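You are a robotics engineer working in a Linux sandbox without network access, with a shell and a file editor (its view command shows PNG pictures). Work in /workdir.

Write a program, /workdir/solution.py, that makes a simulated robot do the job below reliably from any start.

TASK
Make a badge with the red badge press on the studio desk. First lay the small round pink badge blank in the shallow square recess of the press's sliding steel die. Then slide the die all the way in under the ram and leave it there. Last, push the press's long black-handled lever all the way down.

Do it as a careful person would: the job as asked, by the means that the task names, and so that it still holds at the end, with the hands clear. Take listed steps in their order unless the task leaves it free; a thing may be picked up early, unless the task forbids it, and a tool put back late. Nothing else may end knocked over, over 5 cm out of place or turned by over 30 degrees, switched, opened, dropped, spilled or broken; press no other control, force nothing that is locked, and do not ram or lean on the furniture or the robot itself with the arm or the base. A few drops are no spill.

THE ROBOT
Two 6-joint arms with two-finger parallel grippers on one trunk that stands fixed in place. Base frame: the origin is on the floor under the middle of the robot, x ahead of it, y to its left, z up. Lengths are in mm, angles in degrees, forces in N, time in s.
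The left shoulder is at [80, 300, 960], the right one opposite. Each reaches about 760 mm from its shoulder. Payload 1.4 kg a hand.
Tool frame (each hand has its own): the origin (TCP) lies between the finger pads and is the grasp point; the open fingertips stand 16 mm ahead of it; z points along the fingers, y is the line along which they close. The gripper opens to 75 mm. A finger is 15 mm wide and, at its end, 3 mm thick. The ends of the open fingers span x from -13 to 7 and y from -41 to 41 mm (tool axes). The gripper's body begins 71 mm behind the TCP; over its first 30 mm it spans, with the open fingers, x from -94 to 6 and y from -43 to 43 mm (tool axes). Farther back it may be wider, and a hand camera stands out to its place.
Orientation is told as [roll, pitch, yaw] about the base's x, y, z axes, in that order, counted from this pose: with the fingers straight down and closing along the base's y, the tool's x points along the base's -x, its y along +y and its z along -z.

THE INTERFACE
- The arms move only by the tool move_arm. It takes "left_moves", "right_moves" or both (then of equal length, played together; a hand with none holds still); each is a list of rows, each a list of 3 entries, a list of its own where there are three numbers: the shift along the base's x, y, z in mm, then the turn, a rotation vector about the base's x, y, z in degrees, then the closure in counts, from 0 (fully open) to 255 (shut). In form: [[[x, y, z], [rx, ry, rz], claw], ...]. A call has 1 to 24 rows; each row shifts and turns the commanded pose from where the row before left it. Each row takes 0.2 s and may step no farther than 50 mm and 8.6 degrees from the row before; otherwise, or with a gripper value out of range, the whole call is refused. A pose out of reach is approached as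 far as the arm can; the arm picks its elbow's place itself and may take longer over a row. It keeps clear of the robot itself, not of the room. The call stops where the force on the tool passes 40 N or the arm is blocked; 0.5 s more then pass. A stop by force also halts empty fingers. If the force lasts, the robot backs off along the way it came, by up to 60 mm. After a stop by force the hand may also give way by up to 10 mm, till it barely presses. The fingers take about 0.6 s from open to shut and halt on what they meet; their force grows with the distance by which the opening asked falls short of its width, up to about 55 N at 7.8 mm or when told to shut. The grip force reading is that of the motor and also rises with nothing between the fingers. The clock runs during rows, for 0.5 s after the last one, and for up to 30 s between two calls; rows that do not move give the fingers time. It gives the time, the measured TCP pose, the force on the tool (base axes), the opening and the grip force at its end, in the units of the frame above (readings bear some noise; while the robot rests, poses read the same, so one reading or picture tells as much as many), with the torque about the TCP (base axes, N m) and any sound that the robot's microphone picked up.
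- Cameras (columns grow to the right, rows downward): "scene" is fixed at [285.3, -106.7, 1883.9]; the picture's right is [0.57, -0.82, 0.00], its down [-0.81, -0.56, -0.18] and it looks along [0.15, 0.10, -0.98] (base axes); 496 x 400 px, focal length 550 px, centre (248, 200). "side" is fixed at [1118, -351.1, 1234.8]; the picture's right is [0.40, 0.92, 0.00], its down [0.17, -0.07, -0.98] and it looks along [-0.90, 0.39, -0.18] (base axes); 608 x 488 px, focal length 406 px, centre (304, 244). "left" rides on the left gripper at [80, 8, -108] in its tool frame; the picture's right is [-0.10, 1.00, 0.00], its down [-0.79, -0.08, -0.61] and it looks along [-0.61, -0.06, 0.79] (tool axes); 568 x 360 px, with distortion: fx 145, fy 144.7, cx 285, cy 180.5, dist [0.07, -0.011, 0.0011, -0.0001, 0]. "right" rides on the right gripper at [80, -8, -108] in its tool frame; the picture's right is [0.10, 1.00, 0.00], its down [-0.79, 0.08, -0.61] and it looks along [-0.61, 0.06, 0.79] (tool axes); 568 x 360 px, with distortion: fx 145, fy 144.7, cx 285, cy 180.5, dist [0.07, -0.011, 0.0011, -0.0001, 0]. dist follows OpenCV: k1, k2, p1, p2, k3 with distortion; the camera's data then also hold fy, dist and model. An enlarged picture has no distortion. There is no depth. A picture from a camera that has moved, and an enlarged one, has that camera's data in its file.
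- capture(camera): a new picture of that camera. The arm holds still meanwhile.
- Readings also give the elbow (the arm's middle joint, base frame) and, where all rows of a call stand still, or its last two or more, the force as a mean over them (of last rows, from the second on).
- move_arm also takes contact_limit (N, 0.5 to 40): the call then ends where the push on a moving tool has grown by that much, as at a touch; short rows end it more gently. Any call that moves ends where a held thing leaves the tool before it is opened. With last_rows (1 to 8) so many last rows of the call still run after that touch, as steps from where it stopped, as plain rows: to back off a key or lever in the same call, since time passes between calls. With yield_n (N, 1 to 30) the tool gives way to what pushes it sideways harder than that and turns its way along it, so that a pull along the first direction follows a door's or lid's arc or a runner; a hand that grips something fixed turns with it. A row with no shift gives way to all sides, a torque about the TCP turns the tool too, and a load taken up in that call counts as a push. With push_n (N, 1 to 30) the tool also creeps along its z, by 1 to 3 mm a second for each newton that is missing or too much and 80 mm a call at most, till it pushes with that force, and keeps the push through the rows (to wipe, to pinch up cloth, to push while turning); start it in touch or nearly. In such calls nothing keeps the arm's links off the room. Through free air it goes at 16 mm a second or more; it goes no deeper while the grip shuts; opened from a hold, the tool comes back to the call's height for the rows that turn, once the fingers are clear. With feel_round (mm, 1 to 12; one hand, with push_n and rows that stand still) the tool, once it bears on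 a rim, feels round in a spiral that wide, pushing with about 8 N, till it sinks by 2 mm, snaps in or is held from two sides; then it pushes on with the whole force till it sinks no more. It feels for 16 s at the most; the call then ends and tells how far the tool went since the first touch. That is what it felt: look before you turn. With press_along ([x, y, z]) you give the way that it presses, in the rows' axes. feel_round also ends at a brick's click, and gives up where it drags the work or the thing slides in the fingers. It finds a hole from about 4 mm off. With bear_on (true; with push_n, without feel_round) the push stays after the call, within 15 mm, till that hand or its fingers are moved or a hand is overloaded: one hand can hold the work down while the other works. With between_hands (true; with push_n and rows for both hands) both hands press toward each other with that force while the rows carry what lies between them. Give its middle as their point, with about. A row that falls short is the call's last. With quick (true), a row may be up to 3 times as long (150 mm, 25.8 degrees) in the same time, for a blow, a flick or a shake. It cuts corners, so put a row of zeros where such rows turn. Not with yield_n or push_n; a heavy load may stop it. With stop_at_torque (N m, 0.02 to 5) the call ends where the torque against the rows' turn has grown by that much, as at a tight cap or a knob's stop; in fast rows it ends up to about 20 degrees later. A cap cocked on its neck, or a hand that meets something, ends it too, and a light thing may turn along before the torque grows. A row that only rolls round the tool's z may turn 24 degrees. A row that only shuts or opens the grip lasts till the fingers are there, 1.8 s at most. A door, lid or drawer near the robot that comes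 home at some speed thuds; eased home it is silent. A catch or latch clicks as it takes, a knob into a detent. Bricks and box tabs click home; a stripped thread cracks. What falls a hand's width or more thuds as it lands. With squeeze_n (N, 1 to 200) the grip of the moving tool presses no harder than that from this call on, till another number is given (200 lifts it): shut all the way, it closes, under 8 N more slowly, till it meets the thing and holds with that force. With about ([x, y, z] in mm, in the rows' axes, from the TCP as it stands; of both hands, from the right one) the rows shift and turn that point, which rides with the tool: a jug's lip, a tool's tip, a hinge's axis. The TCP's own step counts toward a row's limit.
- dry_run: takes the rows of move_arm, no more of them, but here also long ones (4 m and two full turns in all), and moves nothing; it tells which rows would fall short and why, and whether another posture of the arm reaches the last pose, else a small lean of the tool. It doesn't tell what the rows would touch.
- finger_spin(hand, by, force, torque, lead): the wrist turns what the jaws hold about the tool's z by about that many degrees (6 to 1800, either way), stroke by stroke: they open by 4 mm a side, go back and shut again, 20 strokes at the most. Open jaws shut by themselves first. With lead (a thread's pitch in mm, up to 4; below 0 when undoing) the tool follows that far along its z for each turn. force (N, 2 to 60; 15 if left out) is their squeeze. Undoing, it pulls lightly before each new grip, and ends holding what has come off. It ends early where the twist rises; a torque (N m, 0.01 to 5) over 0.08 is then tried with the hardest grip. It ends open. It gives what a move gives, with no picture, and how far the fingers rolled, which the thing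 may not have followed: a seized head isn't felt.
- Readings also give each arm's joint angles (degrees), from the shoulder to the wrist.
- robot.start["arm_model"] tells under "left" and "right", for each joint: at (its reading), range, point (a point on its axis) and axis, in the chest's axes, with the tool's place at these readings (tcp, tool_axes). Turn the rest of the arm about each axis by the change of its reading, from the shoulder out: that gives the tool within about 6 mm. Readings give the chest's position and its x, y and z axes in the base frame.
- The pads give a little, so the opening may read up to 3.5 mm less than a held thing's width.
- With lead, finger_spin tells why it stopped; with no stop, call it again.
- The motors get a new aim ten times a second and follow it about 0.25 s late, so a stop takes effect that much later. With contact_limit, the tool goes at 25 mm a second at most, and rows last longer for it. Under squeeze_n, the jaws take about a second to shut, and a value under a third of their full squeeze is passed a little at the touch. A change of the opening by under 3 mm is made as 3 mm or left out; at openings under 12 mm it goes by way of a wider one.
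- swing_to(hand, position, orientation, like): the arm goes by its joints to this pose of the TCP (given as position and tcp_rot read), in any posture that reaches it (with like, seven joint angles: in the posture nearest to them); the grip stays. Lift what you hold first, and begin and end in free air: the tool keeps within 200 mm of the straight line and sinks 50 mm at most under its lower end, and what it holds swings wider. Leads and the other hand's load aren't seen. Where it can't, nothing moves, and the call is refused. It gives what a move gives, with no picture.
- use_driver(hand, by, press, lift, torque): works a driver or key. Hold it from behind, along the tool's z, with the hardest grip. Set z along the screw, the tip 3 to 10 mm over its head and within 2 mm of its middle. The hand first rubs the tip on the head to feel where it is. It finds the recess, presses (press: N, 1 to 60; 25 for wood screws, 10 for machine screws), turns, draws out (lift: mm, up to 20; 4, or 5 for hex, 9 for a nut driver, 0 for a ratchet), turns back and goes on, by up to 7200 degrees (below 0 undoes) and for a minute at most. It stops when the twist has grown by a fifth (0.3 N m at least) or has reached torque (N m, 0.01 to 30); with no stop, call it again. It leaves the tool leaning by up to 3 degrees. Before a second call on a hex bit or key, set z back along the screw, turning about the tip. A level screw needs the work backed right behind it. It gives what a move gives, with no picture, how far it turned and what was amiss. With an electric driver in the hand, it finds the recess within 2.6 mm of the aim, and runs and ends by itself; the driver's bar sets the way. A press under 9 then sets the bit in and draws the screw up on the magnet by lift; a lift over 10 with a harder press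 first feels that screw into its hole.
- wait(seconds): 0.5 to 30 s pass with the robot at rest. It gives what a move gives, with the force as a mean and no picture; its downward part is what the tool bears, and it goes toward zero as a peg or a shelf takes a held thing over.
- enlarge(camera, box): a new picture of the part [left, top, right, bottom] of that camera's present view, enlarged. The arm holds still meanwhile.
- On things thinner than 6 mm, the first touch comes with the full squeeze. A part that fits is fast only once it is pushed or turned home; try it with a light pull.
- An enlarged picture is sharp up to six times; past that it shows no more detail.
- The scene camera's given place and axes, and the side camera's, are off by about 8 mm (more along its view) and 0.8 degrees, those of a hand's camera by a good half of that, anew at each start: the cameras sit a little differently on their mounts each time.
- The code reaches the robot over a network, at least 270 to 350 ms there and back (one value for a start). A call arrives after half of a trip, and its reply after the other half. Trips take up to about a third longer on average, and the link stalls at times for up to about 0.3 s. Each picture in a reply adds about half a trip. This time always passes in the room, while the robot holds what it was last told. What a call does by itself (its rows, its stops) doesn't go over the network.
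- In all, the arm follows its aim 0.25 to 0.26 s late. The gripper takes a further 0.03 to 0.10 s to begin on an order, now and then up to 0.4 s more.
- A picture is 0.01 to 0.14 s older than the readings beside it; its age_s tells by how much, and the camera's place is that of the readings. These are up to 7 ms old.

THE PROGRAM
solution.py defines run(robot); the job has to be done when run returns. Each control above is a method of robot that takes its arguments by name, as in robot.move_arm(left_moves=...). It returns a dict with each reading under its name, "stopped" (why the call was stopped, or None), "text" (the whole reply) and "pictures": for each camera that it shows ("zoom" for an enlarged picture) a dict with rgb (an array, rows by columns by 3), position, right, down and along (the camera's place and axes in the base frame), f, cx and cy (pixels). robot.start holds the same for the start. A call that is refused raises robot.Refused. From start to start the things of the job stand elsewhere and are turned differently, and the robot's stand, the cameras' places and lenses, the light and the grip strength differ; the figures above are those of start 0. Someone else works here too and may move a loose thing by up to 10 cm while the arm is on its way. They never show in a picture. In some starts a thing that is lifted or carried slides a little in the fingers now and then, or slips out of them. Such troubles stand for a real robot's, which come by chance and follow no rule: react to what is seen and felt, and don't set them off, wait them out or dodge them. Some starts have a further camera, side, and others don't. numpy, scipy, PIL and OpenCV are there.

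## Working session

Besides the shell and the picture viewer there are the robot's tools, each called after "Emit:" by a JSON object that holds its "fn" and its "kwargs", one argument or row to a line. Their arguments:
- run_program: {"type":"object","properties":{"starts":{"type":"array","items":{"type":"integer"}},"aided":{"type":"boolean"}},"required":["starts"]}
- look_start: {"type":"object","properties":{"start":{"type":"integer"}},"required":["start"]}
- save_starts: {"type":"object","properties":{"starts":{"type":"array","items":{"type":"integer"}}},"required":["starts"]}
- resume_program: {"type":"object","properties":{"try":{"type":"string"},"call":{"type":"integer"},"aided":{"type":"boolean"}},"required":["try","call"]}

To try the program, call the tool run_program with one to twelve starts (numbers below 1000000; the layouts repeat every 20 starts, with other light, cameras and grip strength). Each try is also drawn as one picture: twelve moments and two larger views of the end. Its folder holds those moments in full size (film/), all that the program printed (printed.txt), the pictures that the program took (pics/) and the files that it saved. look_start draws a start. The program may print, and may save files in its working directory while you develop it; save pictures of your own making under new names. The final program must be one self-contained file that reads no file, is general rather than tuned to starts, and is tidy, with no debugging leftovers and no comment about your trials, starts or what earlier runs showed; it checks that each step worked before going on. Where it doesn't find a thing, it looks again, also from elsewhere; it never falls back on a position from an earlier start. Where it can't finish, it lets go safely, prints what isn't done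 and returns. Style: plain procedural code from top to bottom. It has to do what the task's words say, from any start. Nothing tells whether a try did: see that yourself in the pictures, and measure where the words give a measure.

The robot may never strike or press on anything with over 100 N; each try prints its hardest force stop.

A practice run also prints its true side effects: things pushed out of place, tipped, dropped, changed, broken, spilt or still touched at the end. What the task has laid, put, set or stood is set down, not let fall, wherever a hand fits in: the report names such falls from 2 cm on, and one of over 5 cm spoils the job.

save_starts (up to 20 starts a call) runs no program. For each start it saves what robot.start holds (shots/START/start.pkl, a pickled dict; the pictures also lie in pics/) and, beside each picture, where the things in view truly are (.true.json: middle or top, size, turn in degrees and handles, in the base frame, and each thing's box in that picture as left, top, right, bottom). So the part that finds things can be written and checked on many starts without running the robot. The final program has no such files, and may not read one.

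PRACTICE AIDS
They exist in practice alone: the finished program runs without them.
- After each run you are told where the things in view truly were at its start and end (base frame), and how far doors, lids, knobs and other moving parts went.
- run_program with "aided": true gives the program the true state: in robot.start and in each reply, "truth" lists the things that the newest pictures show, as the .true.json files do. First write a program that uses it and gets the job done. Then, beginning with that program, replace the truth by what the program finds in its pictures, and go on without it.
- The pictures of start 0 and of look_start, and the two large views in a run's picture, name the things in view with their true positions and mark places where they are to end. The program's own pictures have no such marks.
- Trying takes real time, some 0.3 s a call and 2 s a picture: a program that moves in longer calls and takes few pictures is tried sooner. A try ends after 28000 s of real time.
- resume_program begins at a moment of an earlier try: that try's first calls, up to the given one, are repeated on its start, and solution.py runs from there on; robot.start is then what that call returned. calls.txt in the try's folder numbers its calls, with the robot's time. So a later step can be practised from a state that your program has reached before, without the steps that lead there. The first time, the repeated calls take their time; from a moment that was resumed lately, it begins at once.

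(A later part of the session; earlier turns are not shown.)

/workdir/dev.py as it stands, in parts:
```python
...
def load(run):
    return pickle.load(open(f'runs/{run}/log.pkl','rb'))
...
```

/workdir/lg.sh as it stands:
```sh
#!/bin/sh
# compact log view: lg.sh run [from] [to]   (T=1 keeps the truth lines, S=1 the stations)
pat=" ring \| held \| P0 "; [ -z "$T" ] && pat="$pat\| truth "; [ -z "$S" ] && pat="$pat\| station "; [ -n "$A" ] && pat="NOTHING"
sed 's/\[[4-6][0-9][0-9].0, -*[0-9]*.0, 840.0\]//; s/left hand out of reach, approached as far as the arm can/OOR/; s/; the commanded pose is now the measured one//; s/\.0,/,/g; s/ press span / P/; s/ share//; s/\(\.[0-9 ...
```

Emit:
{"fn": "run_program", "kwargs": {
  "starts": [251,222,237,208],
  "aided": true
}}

```text
start 251: the program ran to its end; ended at 274 s after 164 calls; force stops 0; side effects: badger die was not taken as far as it goes; picture: runs/034_start251/film.png
truly, at the start (base frame, mm): badge blank middle [628.0, 181.0, 747.0], turned 128.0 degrees; badge press die cup top [573.0, -78.0, 782.0], turned -135.0 degrees; badge press die middle [570.0, -75.0, 774.0], slid to 0.0 (shut 0.0, open 115.0); badge press lever middle [628.0, -133.0, 1084.0], turned to -0.0 degrees (shut 0.0, open 55.0); plectrum middle [425.0, -126.0, 746.0], turned -135.0 degrees; badge press ram middle [654.0, -159.0, 845.0], slid to 0.0 (shut 0.0, open 29.0); badge press middle [629.0, -134.0, 840.0], turned -135.0 degrees
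truly, at the end (base frame, mm): badge blank middle [647.0, -18.0, 747.0], turned 150.0 degrees; badge press die cup top [573.0, -78.0, 782.0], turned -135.0 degrees; badge press die middle [570.0, -75.0, 774.0], slid to 0.0 (shut 0.0, open 115.0); badge press lever middle [628.0, -133.0, 1084.0], turned to -0.0 degrees (shut 0.0, open 55.0); badge press middle [629.0, -134.0, 840.0], turned -135.0 degrees; badge press ram middle [654.0, -159.0, 845.0], slid to 0.0 (shut 0.0, open 29.0); keyboard pitch wheel middle [822.0, -56.0, 804.0], turned to -0.0 degrees (shut -40.0, open 40.0); keyboard modulation wheel middle [837.0, -71.0, 804.0], turned to -0.0 degrees (shut -40.0, open 40.0); c two key middle [855.0, -93.0, 798.0], slid to -0.0 (shut 0.0, open 9.0); plectrum middle [425.0, -126.0, 746.0], turned -135.0 degrees; d two key middle [867.0, -116.0, 798.0], slid to -0.0 (shut 0.0, open 9.0); c sharp two key middle [886.0, -81.0, 804.0], slid to -0.0 (shut 0.0, open 9.0); d sharp two key middle [902.0, -98.0, 804.0], slid to -0.0 (shut 0.0, open 9.0); e two key middle [890.0, -129.0, 798.0], slid to -0.0 (shut 0.0, open 9.0); speaker wedge middle [863.0, 254.0, 781.0], turned -14.0 degrees; f two key middle [904.0, -143.0, 798.0], slid to -0.0 (shut 0.0, open 9.0)
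truly, parts that move: badge press die slides from 0 (shut) to 115 (open) mm: 0 at the start, 0 to 0 on the way, 0 at the end; badge press lever turns from 0 (shut) to 55 (open) degrees: -0 at the start, -0 to -0 on the way, -0 at the end; badge press ram slides from 0 (shut) to 29 (open) mm: 0 at the start, 0 to 0 on the way, 0 at the end; keyboard pitch wheel turns from -40 (shut) to 40 (open) degrees: -0 at the start, -0 to -0 on the way, -0 at the end; keyboard modulation wheel turns from -40 (shut) to 40 (open) degrees: -0 at the start, -0 to -0 on the way, -0 at the end; c two key slides from 0 (shut) to 9 (open) mm: -0 at the start, -0 to -0 on the way, -0 at the end; d two key slides from 0 (shut) to 9 (open) mm: -0 at the start, -0 to -0 on the way, -0 at the end; c sharp two key slides from 0 (shut) to 9 (open) mm: -0 at the start, -0 to -0 on the way, -0 at the end
Not done: laying the blank in the recess, sliding the die in, pushing the lever down (the blank does not come to lie in the recess).

start 222: the program ran to its end; ended at 241 s after 151 calls; force stops 0; side effects: none; picture: runs/034_start222/film.png
truly, at the start (base frame, mm): badge blank middle [405.0, 434.0, 747.0], turned 153.0 degrees; badge press die cup top [360.0, 300.0, 782.0], turned -90.0 degrees; badge press die middle [355.0, 300.0, 774.0], slid to 0.0 (shut 0.0, open 115.0); badge press lever middle [439.0, 300.0, 1084.0], turned to -0.0 degrees (shut 0.0, open 55.0); plectrum middle [290.0, 161.0, 746.0], turned -90.0 degrees; badge press ram middle [475.0, 300.0, 845.0], slid to 0.0 (shut 0.0, open 29.0); badge press middle [440.0, 300.0, 840.0], turned -90.0 degrees; keyboard pitch wheel middle [521.0, 492.0, 804.0], turned to -0.0 degrees (shut -40.0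, open 40.0); keyboard modulation wheel middle [542.0, 492.0, 804.0], turned to -0.0 degrees (shut -40.0, open 40.0); c two key middle [570.0, 488.0, 798.0], slid to -0.0 (shut 0.0, open 9.0); d two key middle [595.0, 481.0, 798.0], slid to -0.0 (shut 0.0, open 9.0); c sharp two key middle [584.0, 519.0, 804.0], slid to -0.0 (shut 0.0, open 9.0); e two key middle [620.0, 488.0, 798.0], slid to -0.0 (shut 0.0, open 9.0); d sharp two key middle [607.0, 519.0, 804.0], slid to -0.0 (shut 0.0, open 9.0); f two key middle [641.0, 488.0, 798.0], slid to -0.0 (shut 0.0, open 9.0); g two key middle [666.0, 481.0, 798.0], slid to -0.0 (shut 0.0, open 9.0)
truly, at the end (base frame, mm): badge blank middle [25550.0, -57500.0, -99998.0], turned 124.0 degrees; badge press die cup top [475.0, 300.0, 782.0], turned -90.0 degrees; badge press die middle [471.0, 300.0, 774.0], slid to 115.0 (shut 0.0, open 115.0); badge press lever middle [439.0, 300.0, 1084.0], turned to -0.0 degrees (shut 0.0, open 55.0); badge press ram middle [475.0, 300.0, 845.0], slid to 0.0 (shut 0.0, open 29.0); badge press middle [440.0, 300.0, 840.0], turned -90.0 degrees; keyboard pitch wheel middle [521.0, 492.0, 804.0], turned to -0.0 degrees (shut -40.0, open 40.0); keyboard modulation wheel middle [542.0, 492.0, 804.0], turned to -0.0 degrees (shut -40.0, open 40.0)
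truly, parts that move: badge press die slides from 0 (shut) to 115 (open) mm: 0 at the start, 0 to 115 on the way, 115 at the end; badge press lever turns from 0 (shut) to 55 (open) degrees: -0 at the start, -0 to 51.2 on the way, -0 at the end; badge press ram slides from 0 (shut) to 29 (open) mm: 0 at the start, 0 to 27 on the way, 0 at the end; keyboard pitch wheel turns from -40 (shut) to 40 (open) degrees: -0 at the start, -0 to -0 on the way, -0 at the end; keyboard modulation wheel turns from -40 (shut) to 40 (open) degrees: -0 at the start, -0 to -0 on the way, -0 at the end; c two key slides from 0 (shut) to 9 (open) mm: -0 at the start, -0 to -0 on the way, -0 at the end; d two key slides from 0 (shut) to 9 (open) mm: -0 at the start, -0 to -0 on the way, -0 at the end; c sharp two key slides from 0 (shut) to 9 (open) mm: -0 at the start, -0 to -0 on the way, -0 at the end
Done: the blank lies in the recess, the die is in and the lever has been all the way down.

start 237: the program ran to its end; ended at 247 s after 152 calls; force stops 0; side effects: none; picture: runs/034_start237/film.png
truly, at the start (base frame, mm): badge blank middle [605.0, 119.0, 747.0], turned -177.0 degrees; badge press die cup top [573.0, -78.0, 782.0], turned -135.0 degrees; badge press die middle [570.0, -75.0, 774.0], slid to 0.0 (shut 0.0, open 115.0); badge press lever middle [628.0, -133.0, 1084.0], turned to -0.0 degrees (shut 0.0, open 55.0); plectrum middle [425.0, -126.0, 746.0], turned -135.0 degrees; badge press ram middle [654.0, -159.0, 845.0], slid to 0.0 (shut 0.0, open 29.0); badge press middle [629.0, -134.0, 840.0], turned -135.0 degrees
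truly, at the end (base frame, mm): badge blank middle [655.0, -160.0, 784.0], turned 166.0 degrees; badge press die cup top [654.0, -159.0, 782.0], turned -135.0 degrees; badge press die middle [651.0, -156.0, 774.0], slid to 115.0 (shut 0.0, open 115.0); badge press lever middle [629.0, -134.0, 1084.0], turned to -0.0 degrees (shut 0.0, open 55.0); badge press ram middle [654.0, -159.0, 845.0], slid to 0.0 (shut 0.0, open 29.0); plectrum middle [425.0, -126.0, 746.0], turned -135.0 degrees; badge press middle [629.0, -134.0, 840.0], turned -135.0 degrees; keyboard pitch wheel middle [822.0, -56.0, 804.0], turned to -0.0 degrees (shut -40.0, open 40.0); keyboard modulation wheel middle [837.0, -71.0, 804.0], turned to -0.0 degrees (shut -40.0, open 40.0); c two key middle [855.0, -93.0, 798.0], slid to -0.0 (shut 0.0, open 9.0)
truly, parts that move: badge press die slides from 0 (shut) to 115 (open) mm: 0 at the start, 0 to 115 on the way, 115 at the end; badge press lever turns from 0 (shut) to 55 (open) degrees: -0 at the start, -0 to 51.2 on the way, -0 at the end; badge press ram slides from 0 (shut) to 29 (open) mm: 0 at the start, 0 to 27 on the way, 0 at the end; keyboard pitch wheel turns from -40 (shut) to 40 (open) degrees: -0 at the start, -0 to -0 on the way, -0 at the end; keyboard modulation wheel turns from -40 (shut) to 40 (open) degrees: -0 at the start, -0 to -0 on the way, -0 at the end; c two key slides from 0 (shut) to 9 (open) mm: -0 at the start, -0 to -0 on the way, -0 at the end; d two key slides from 0 (shut) to 9 (open) mm: -0 at the start, -0 to -0 on the way, -0 at the end; c sharp two key slides from 0 (shut) to 9 (open) mm: -0 at the start, -0 to -0 on the way, -0 at the end
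Done: the blank lies in the recess, the die is in and the lever has been all the way down.

start 208: the program ran to its end; ended at 248 s after 154 calls; force stops 0; side effects: none; picture: runs/034_start208/film.png
truly, at the start (base frame, mm): badge blank middle [468.0, -18.0, 747.0], turned -36.0 degrees; badge press die cup top [502.0, -148.0, 782.0], turned -135.0 degrees; badge press die middle [499.0, -145.0, 774.0], slid to 0.0 (shut 0.0, open 115.0); badge press lever middle [558.0, -204.0, 1084.0], turned to -0.0 degrees (shut 0.0, open 55.0); plectrum middle [354.0, -197.0, 746.0], turned -135.0 degrees; badge press ram middle [583.0, -230.0, 845.0], slid to 0.0 (shut 0.0, open 29.0); badge press middle [559.0, -205.0, 840.0], turned -135.0 degrees; keyboard pitch wheel middle [752.0, -127.0, 804.0], turned to -0.0 degrees (shut -40.0, open 40.0); keyboard modulation wheel middle [767.0, -141.0, 804.0], turned to -0.0 degrees (shut -40.0, open 40.0); c two key middle [784.0, -164.0, 798.0], slid to -0.0 (shut 0.0, open 9.0); near monitor speaker middle [799.0, 209.0, 960.0], turned -14.0 degrees; d two key middle [796.0, -187.0, 798.0], slid to -0.0 (shut 0.0, open 9.0); speaker wedge middle [793.0, 183.0, 781.0], turned -14.0 degrees; e two key middle [819.0, -199.0, 798.0], slid to -0.0 (shut 0.0, open 9.0); c sharp two key middle [815.0, -152.0, 804.0], slid to -0.0 (shut 0.0, open 9.0)
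truly, at the end (base frame, mm): badge blank middle [583.0, -230.0, 784.0], turned -62.0 degrees; badge press die cup top [583.0, -230.0, 782.0], turned -135.0 degrees; badge press die middle [580.0, -227.0, 774.0], slid to 115.0 (shut 0.0, open 115.0); badge press lever middle [558.0, -204.0, 1084.0], turned to -0.0 degrees (shut 0.0, open 55.0); badge press ram middle [583.0, -230.0, 845.0], slid to 0.0 (shut 0.0, open 29.0); plectrum middle [354.0, -197.0, 746.0], turned -135.0 degrees; badge press middle [559.0, -205.0, 840.0], turned -135.0 degrees; keyboard pitch wheel middle [752.0, -127.0, 804.0], turned to -0.0 degrees (shut -40.0, open 40.0); keyboard modulation wheel middle [767.0, -141.0, 804.0], turned to -0.0 degrees (shut -40.0, open 40.0); c two key middle [784.0, -164.0, 798.0], slid to -0.0 (shut 0.0, open 9.0)
truly, parts that move: badge press die slides from 0 (shut) to 115 (open) mm: 0 at the start, 0 to 115 on the way, 115 at the end; badge press lever turns from 0 (shut) to 55 (open) degrees: -0 at the start, -0 to 51.2 on the way, -0 at the end; badge press ram slides from 0 (shut) to 29 (open) mm: 0 at the start, 0 to 27 on the way, 0 at the end; keyboard pitch wheel turns from -40 (shut) to 40 (open) degrees: -0 at the start, -0 to -0 on the way, -0 at the end; keyboard modulation wheel turns from -40 (shut) to 40 (open) degrees: -0 at the start, -0 to -0 on the way, -0 at the end; c two key slides from 0 (shut) to 9 (open) mm: -0 at the start, -0 to -0 on the way, -0 at the end; d two key slides from 0 (shut) to 9 (open) mm: -0 at the start, -0 to -0 on the way, -0 at the end; e two key slides from 0 (shut) to 9 (open) mm: -0 at the start, -0 to -0 on the way, -0 at the end
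Done: the blank lies in the recess, the die is in and the lever has been all the way down.
```

```bash
cd /workdir && T=1 S=1 ./lg.sh 034_start222 75 999 | cut -c1-110 | tail -75
```

```text
#81 place error [-1.0 -2.1] gap 7.1 slope 0.5 elbow 143.70
#82   truth 132.7 [358, 301, 789.0] 1 0.0 -0.0 
#84 place error [-1.5 0.7] gap 2.7 slope 0.1 elbow 143.50
#85   truth 136.9 [361, 301, 789.0] 1 0.0 -0.0 
#87 place error [1.4 0.6] gap 2.8 slope 0.0 elbow 142.80
#88   truth 141.2 [359, 301, 789.0] 1 0.0 -0.0 
#90 place error [-0.4 0.6] gap 3.0 slope -0.0 elbow 143.20
#91   truth 143.6 [360, 301, 784.0] 0 0.0 -0.0 
#95 seat [-0.2 0.5 0.7] tilt 0.29
#96 travel [-137.8 -0.0 97.2] miss [1.1 1.4 3.7] elbow 151.70
#98 knob 15.1 [-134.4 -0.0 49.9]
#99   truth 154.6 [382, 301, 784.0] 0 22.3 -0.0 
#99 station force 2.0 behind -4.5 off [4.5 0.3 2.9]
#100   truth 155.6 [400, 301, 784.0] 0 40.3 -0.0 
#100 station force 1.4 behind -2.7 off [2.7 0.1 3.7]
#101   truth 156.7 [421, 301, 784.0] 0 61.4 -0.0 
#101 station force 1.1 behind -3.9 off [3.9 -0.2 4.4]
#102   truth 157.8 [441, 301, 784.0] 0 81.3 -0.0 
#102 station force 0.6 behind -3.6 off [3.6 -0.2 5.0]
#103   truth 158.8 [461, 301, 784.0] 0 101.3 -0.0 
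#103 station force 0.2 behind -3.8 off [3.8 -0.2 5.7]
#104   truth 160.8 [475, 301, 784.0] 0 114.4 -0.0 
#104 station force 0.0 behind -4.7 off [4.7 -1.4 6.4]
#104 home False
#108 travel [-117.9 11.1 132.1] miss [-2.4 -0.3 -1.1] elbow 146.50
#110 travel [-23.8 0.0 96.0] miss [1.0 0.4 2.1] elbow 146.50
#112 knob 15.7 [-16.9 -0.4 49.3]
#113   truth 175.9 [476, 301, 784.0] 0 115.0 -0.0 
#113 station force 2.0 behind -0.5 off [0.5 -0.2 1.7]
#114 station force 1.9 behind 0.2 off [-0.2 -0.3 1.6]
#115 station force 1.9 behind 0.8 off [-0.8 -0.2 1.7]
#116 station force 2.0 behind 1.4 off [-1.4 -0.2 1.7]
#117 station force 2.2 behind 1.9 off [-1.9 -0.1 1.7]
#118 station force 2.4 behind 2.5 off [-2.5 -0.2 1.6]
#119 stop force 4.7 behind 1.9 off [-1.9 -0.1 2.1]
#120 stop force 6.7 behind 1.5 off [-1.5 -0.2 2.5]
#121 stop force 8.7 behind 0.8 off [-0.8 0.0 2.7]
#121 home True
#125 travel [-117.9 11.1 132.1] miss [-3.4 -0.0 -0.9] elbow 147.30
#128 handle was [414.4 272.9 1129.4]
#129 handle now [408.9 270.2 1130.9]
#132   truth 208.3 [476, 301, 784.0] 0 115.0 0.2 
#132 fork [0.1 -28.3 353.7] 18.6 pitch 46.2 elbow 106.90
#133   truth 209.4 [476, 301, 784.0] 0 115.0 -0.0 
#134   truth 210.7 [476, 301, 784.0] 0 115.0 3.6 
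#134 station force 2.0 behind 5.5 off [5.1 -1.3 2.5]
#135   truth 211.9 [476, 301, 784.0] 0 115.0 8.5 
#135 station force 2.6 behind 8.8 off [5.7 -1.7 6.7]
#136   truth 213.2 [476, 301, 784.0] 0 115.0 14.5 
#136 station force 3.7 behind 5.7 off [5.0 -0.4 3.3]
#137   truth 214.5 [476, 301, 784.0] 0 115.0 20.0 
#137 station force 4.4 behind 4.6 off [5.1 -0.6 2.1]
#138   truth 215.7 [476, 301, 784.0] 0 115.0 25.8 
#138 station force 4.9 behind 4.2 off [2.8 0.6 3.3]
#139   truth 217.0 [476, 301, 784.0] 0 115.0 32.0 
#139 station force 5.4 behind 2.4 off [-0.3 0.5 2.7]
#140   truth 218.2 [476, 301, 784.0] 0 115.0 38.5 
#140 station force 5.7 behind 0.1 off [-3.6 0.6 1.1]
#141   truth 219.5 [476, 301, 784.0] 0 115.0 44.7 
#141 station force 5.7 behind -0.0 off [-5.5 1.0 0.9]
#142   truth 220.7 [476, 301, 784.0] 0 115.0 50.9 
#142 station force 5.7 behind 0.3 off [-6.8 1.1 0.7]
#143   truth 222.4 [476, 301, 784.0] 0 115.0 51.1 
#143 stop force 7.8 behind -1.4 off [-7.0 1.1 -0.9]
#144   truth 223.9 [476, 301, 784.0] 0 115.0 51.2 
#144 stop force 9.8 behind -3.1 off [-6.9 0.7 -2.7]
#145 stop force 11.8 behind -4.5 off [-7.5 0.5 -4.0]
#146 stop force 13.8 behind -5.3 off [-7.5 0.6 -4.8]
#147 stop force 15.8 behind -5.8 off [-8.0 0.6 -5.3]
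#148 stop force 17.8 behind -7.6 off [-10.0 0.8 -7.0]
#148 down True
#149   truth 235.4 [476, 301, 784.0] 0 115.0 9.8 
#150   truth 238.2 [476, 301, 784.0] 0 115.0 -0.0 
#150 back [-2.9 -0.0 -6.2]
#151   truth 241.3 [25550, -57500, -99998.0] 0 115.0 -0.0 
```

```bash
cd /workdir && python3 - <<'EOF'
import pickle
L=pickle.load(open('runs/034_start222/log.pkl','rb'))
print(len(L))
for i in(149,150,151):
    r=L[i][2]; print(i,r['clock'],[t['name'] for t in r['truth']][:12]); print('  ',[t for t in r['truth'] if t['name']=='badge blank'])
print(L[151][2]['text'][:900])
EOF
ls runs/034_start222 runs/034_start222/film; grep -l -- '-99998' runs/*/out.txt; tail -3 runs/034_start222/calls.txt | cut -c1-200
```

```text
152
149 235.4 ['badge blank', 'badge press die cup', 'badge press die', 'badge press lever', 'badge press ram', 'badge press', 'keyboard pitch wheel', 'keyboard modulation wheel', 'c two key', 'd two key', 'c sharp two key', 'e two key']
   [{'name': 'badge blank', 'centre': [476.0, 301.0, 784.0], 'size': [39.0, 39.0, 4.0], 'yaw': 124.0, 'tilt': 0, 'foot_top_z': [782.0, 786.0]}]
150 238.2 ['badge blank', 'badge press die cup', 'badge press die', 'badge press lever', 'badge press ram', 'badge press', 'keyboard pitch wheel', 'keyboard modulation wheel', 'c two key', 'd two key', 'c sharp two key', 'e two key']
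   [{'name': 'badge blank', 'centre': [476.0, 301.0, 784.0], 'size': [39.0, 39.0, 4.0], 'yaw': 124.0, 'tilt': 0, 'foot_top_z': [782.0, 786.0]}]
151 241.3 ['badge blank', 'badge press die cup', 'badge press die', 'badge press lever', 'badge press ram', 'badge press', 'keyboard pitch wheel', 'keyboard modulation wheel']
   [{'name': 'badge blank', 'centre': [25550.0, -57500.0, -99998.0], 'size': [39.0, 39.0, 4.0], 'yaw': 124.0, 'tilt': 0, 'foot_top_z': [-100000.0, -99995.0]}]
clock: 241.3
left_position: [303.1, 274.2, 1105.5]
left_tcp_rot: [49.1, -0.5, -90.1]
left_contact_force: [1.1, 0.1, 3.6]
left_ft_torque: [0.06, 0.09, -0.06]
left_gripper_width: 72.4
left_grasp_force: 0.1
left_joint angles: [30.4, -39.2, 0.0, 119.0, 55.1, 112.1, -68.8]
left_elbow: [-67.1, 374.0, 1163.9]
right_position: [398.2, -299.3, 884.5]
right_tcp_rot: [-0.3, -0.2, 0.6]
right_contact_force: [-0.8, -0.3, 0.2]
right_ft_torque: [0.01, 0.04, -0.01]
right_gripper_width: 75.1
right_grasp_force: 0.0
right_joint angles: [0.3, 26.8, 0.0, 93.3, 59.7, 90.3, -0.3]
right_elbow: [199.1, -299.0, 1196.1]
left joints allow a turn about the tool's z of: [40.0, -210.0]
chest position: [-0.2, -0.1, 959.9]
chest axes: [[1.0, 0.0, 0.0], [0.0, 1.0, 0.0], [0.0, 0.0, 1.0]]
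runs/034_start222:
calls.txt
film
film.png
log.pkl
out.txt
pics
printed.txt
solution.py

runs/034_start222/film:
00_0s.png
01_11s.png
02_28s.png
03_46s.png
04_64s.png
05_84s.png
06_105s.png
07_128s.png
08_153s.png
09_181s.png
10_214s.png
11_241s.png
runs/034_start222/out.txt
149 235.4 s move_arm
150 238.2 s move_arm
151 241.3 s move_arm
```

View /workdir/runs/034_start222/film.png

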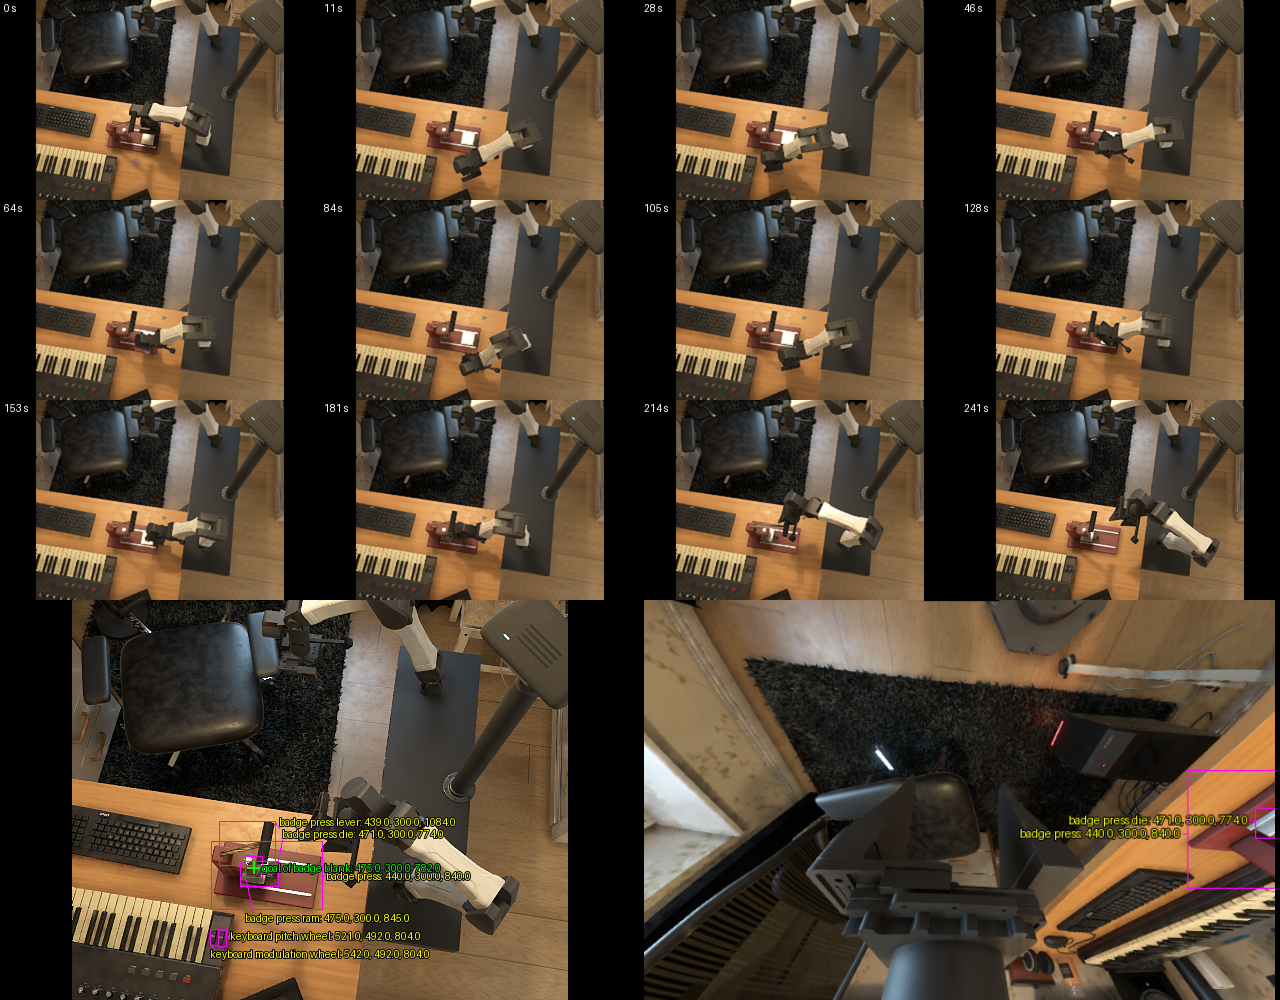

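```bash
cd /workdir && cat > solution.py <<'EOF'
def run(robot):
    for _ in range(8):
        r = robot.wait(seconds=1.5)
        print(r['clock'], [(t['name'], t['centre']) for t in r.get('truth', []) if 'badge' in t['name'] and 'press' not in t['name']])
EOF
python3 - <<'EOF'
import pickle
L=pickle.load(open('/workdir/runs/034_start222/log.pkl','rb'))
print(L[151][1])
EOF
```

```text
{'left_moves': [[[-11.549818788166126, -0.04826937154433608, 12.567309957079411], [0.008449820525861608, -0.24354216736406545, 0.01740235963978331], 10], [[-11.549818788166126, -0.04826937154433608, 12.567309957079411], [0.008449820525861608, -0.24354216736406545, 0.01740235963978331], 10], [[-11.549818788166126, -0.04826937154433608, 12.567309957079411], [0.008449820525861608, -0.24354216736406545, 0.01740235963978331], 10], [[-11.549818788166126, -0.04826937154433608, 12.567309957079411], [0.008449820525861608, -0.24354216736406545, 0.01740235963978331], 10], [[-11.549818788166126, -0.04826937154433608, 12.567309957079411], [0.008449820525861608, -0.24354216736406545, 0.01740235963978331], 10], [[-11.549818788166126, -0.04826937154433608, 12.567309957079411], [0.008449820525861608, -0.24354216736406545, 0.01740235963978331], 10], [[-12.902190478576813, 0.4716626639426522, -14.307124220050719], [0.0, 0.0, 0.0], 10], [[-12.902190478576813, 0.4716626639426522, -14.307124220050719], [0.0, 0.0, 0.0], 10], [[-12.902190478576813, 0.4716626639426522, -14.307124220050719], [0.0, 0.0, 0.0], 10], [[-12.902190478576813, 0.4716626639426522, -14.307124220050719], [0.0, 0.0, 0.0], 10], [[-12.902190478576813, 0.4716626639426522, -14.307124220050719], [0.0, 0.0, 0.0], 10]]}
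```

Emit:
{"fn": "resume_program", "kwargs": {
  "try": "034_start222",
  "call": 150,
  "aided": true
}}

```text
start 222: the program ran to its end; ended at 257 s after 8 calls; force stops 0; side effects: none; picture: runs/035_start222/film.png
truly, at the start (base frame, mm): badge blank middle [405.0, 434.0, 747.0], turned 153.0 degrees; badge press die cup top [360.0, 300.0, 782.0], turned -90.0 degrees; badge press die middle [355.0, 300.0, 774.0], slid to 0.0 (shut 0.0, open 115.0); badge press lever middle [439.0, 300.0, 1084.0], turned to -0.0 degrees (shut 0.0, open 55.0); plectrum middle [290.0, 161.0, 746.0], turned -90.0 degrees; badge press ram middle [475.0, 300.0, 845.0], slid to 0.0 (shut 0.0, open 29.0); badge press middle [440.0, 300.0, 840.0], turned -90.0 degrees; keyboard pitch wheel middle [521.0, 492.0, 804.0], turned to -0.0 degrees (shut -40.0, open 40.0); keyboard modulation wheel middle [542.0, 492.0, 804.0], turned to -0.0 degrees (shut -40.0, open 40.0); c two key middle [570.0, 488.0, 798.0], slid to -0.0 (shut 0.0, open 9.0); d two key middle [595.0, 481.0, 798.0], slid to -0.0 (shut 0.0, open 9.0); c sharp two key middle [584.0, 519.0, 804.0], slid to -0.0 (shut 0.0, open 9.0); e two key middle [620.0, 488.0, 798.0], slid to -0.0 (shut 0.0, open 9.0); d sharp two key middle [607.0, 519.0, 804.0], slid to -0.0 (shut 0.0, open 9.0); f two key middle [641.0, 488.0, 798.0], slid to -0.0 (shut 0.0, open 9.0); g two key middle [666.0, 481.0, 798.0], slid to -0.0 (shut 0.0, open 9.0)
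truly, at the end (base frame, mm): badge blank middle [25550.0, -57500.0, -99998.0], turned 124.0 degrees; badge press die cup top [475.0, 300.0, 782.0], turned -90.0 degrees; badge press die middle [471.0, 300.0, 774.0], slid to 115.0 (shut 0.0, open 115.0); badge press lever middle [439.0, 300.0, 1084.0], turned to -0.0 degrees (shut 0.0, open 55.0); badge press ram middle [475.0, 300.0, 845.0], slid to 0.0 (shut 0.0, open 29.0); badge press middle [440.0, 300.0, 840.0], turned -90.0 degrees; keyboard pitch wheel middle [521.0, 492.0, 804.0], turned to -0.0 degrees (shut -40.0, open 40.0); keyboard modulation wheel middle [542.0, 492.0, 804.0], turned to -0.0 degrees (shut -40.0, open 40.0); c two key middle [570.0, 488.0, 798.0], slid to -0.0 (shut 0.0, open 9.0); plectrum middle [290.0, 161.0, 746.0], turned -90.0 degrees; d two key middle [595.0, 481.0, 798.0], slid to -0.0 (shut 0.0, open 9.0); c sharp two key middle [584.0, 519.0, 804.0], slid to -0.0 (shut 0.0, open 9.0); e two key middle [620.0, 488.0, 798.0], slid to -0.0 (shut 0.0, open 9.0); d sharp two key middle [607.0, 519.0, 804.0], slid to -0.0 (shut 0.0, open 9.0); f two key middle [641.0, 488.0, 798.0], slid to -0.0 (shut 0.0, open 9.0); g two key middle [666.0, 481.0, 798.0], slid to -0.0 (shut 0.0, open 9.0)
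truly, parts that move: badge press die slides from 0 (shut) to 115 (open) mm: 0 at the start, 0 to 115 on the way, 115 at the end; badge press lever turns from 0 (shut) to 55 (open) degrees: -0 at the start, -0 to 51.2 on the way, -0 at the end; badge press ram slides from 0 (shut) to 29 (open) mm: 0 at the start, 0 to 27 on the way, 0 at the end; keyboard pitch wheel turns from -40 (shut) to 40 (open) degrees: -0 at the start, -0 to -0 on the way, -0 at the end; keyboard modulation wheel turns from -40 (shut) to 40 (open) degrees: -0 at the start, -0 to -0 on the way, -0 at the end; c two key slides from 0 (shut) to 9 (open) mm: -0 at the start, -0 to -0 on the way, -0 at the end; d two key slides from 0 (shut) to 9 (open) mm: -0 at the start, -0 to -0 on the way, -0 at the end; c sharp two key slides from 0 (shut) to 9 (open) mm: -0 at the start, -0 to -0 on the way, -0 at the end
240.6 [('badge blank', [25550.0, -57500.0, -99998.0])]
242.9 [('badge blank', [25550.0, -57500.0, -99998.0])]
245.2 [('badge blank', [25550.0, -57500.0, -99998.0])]
247.6 [('badge blank', [25550.0, -57500.0, -99998.0])]
249.9 [('badge blank', [25550.0, -57500.0, -99998.0])]
252.3 [('badge blank', [25550.0, -57500.0, -99998.0])]
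254.6 [('badge blank', [25550.0, -57500.0, -99998.0])]
257.0 [('badge blank', [25550.0, -57500.0, -99998.0])]
```

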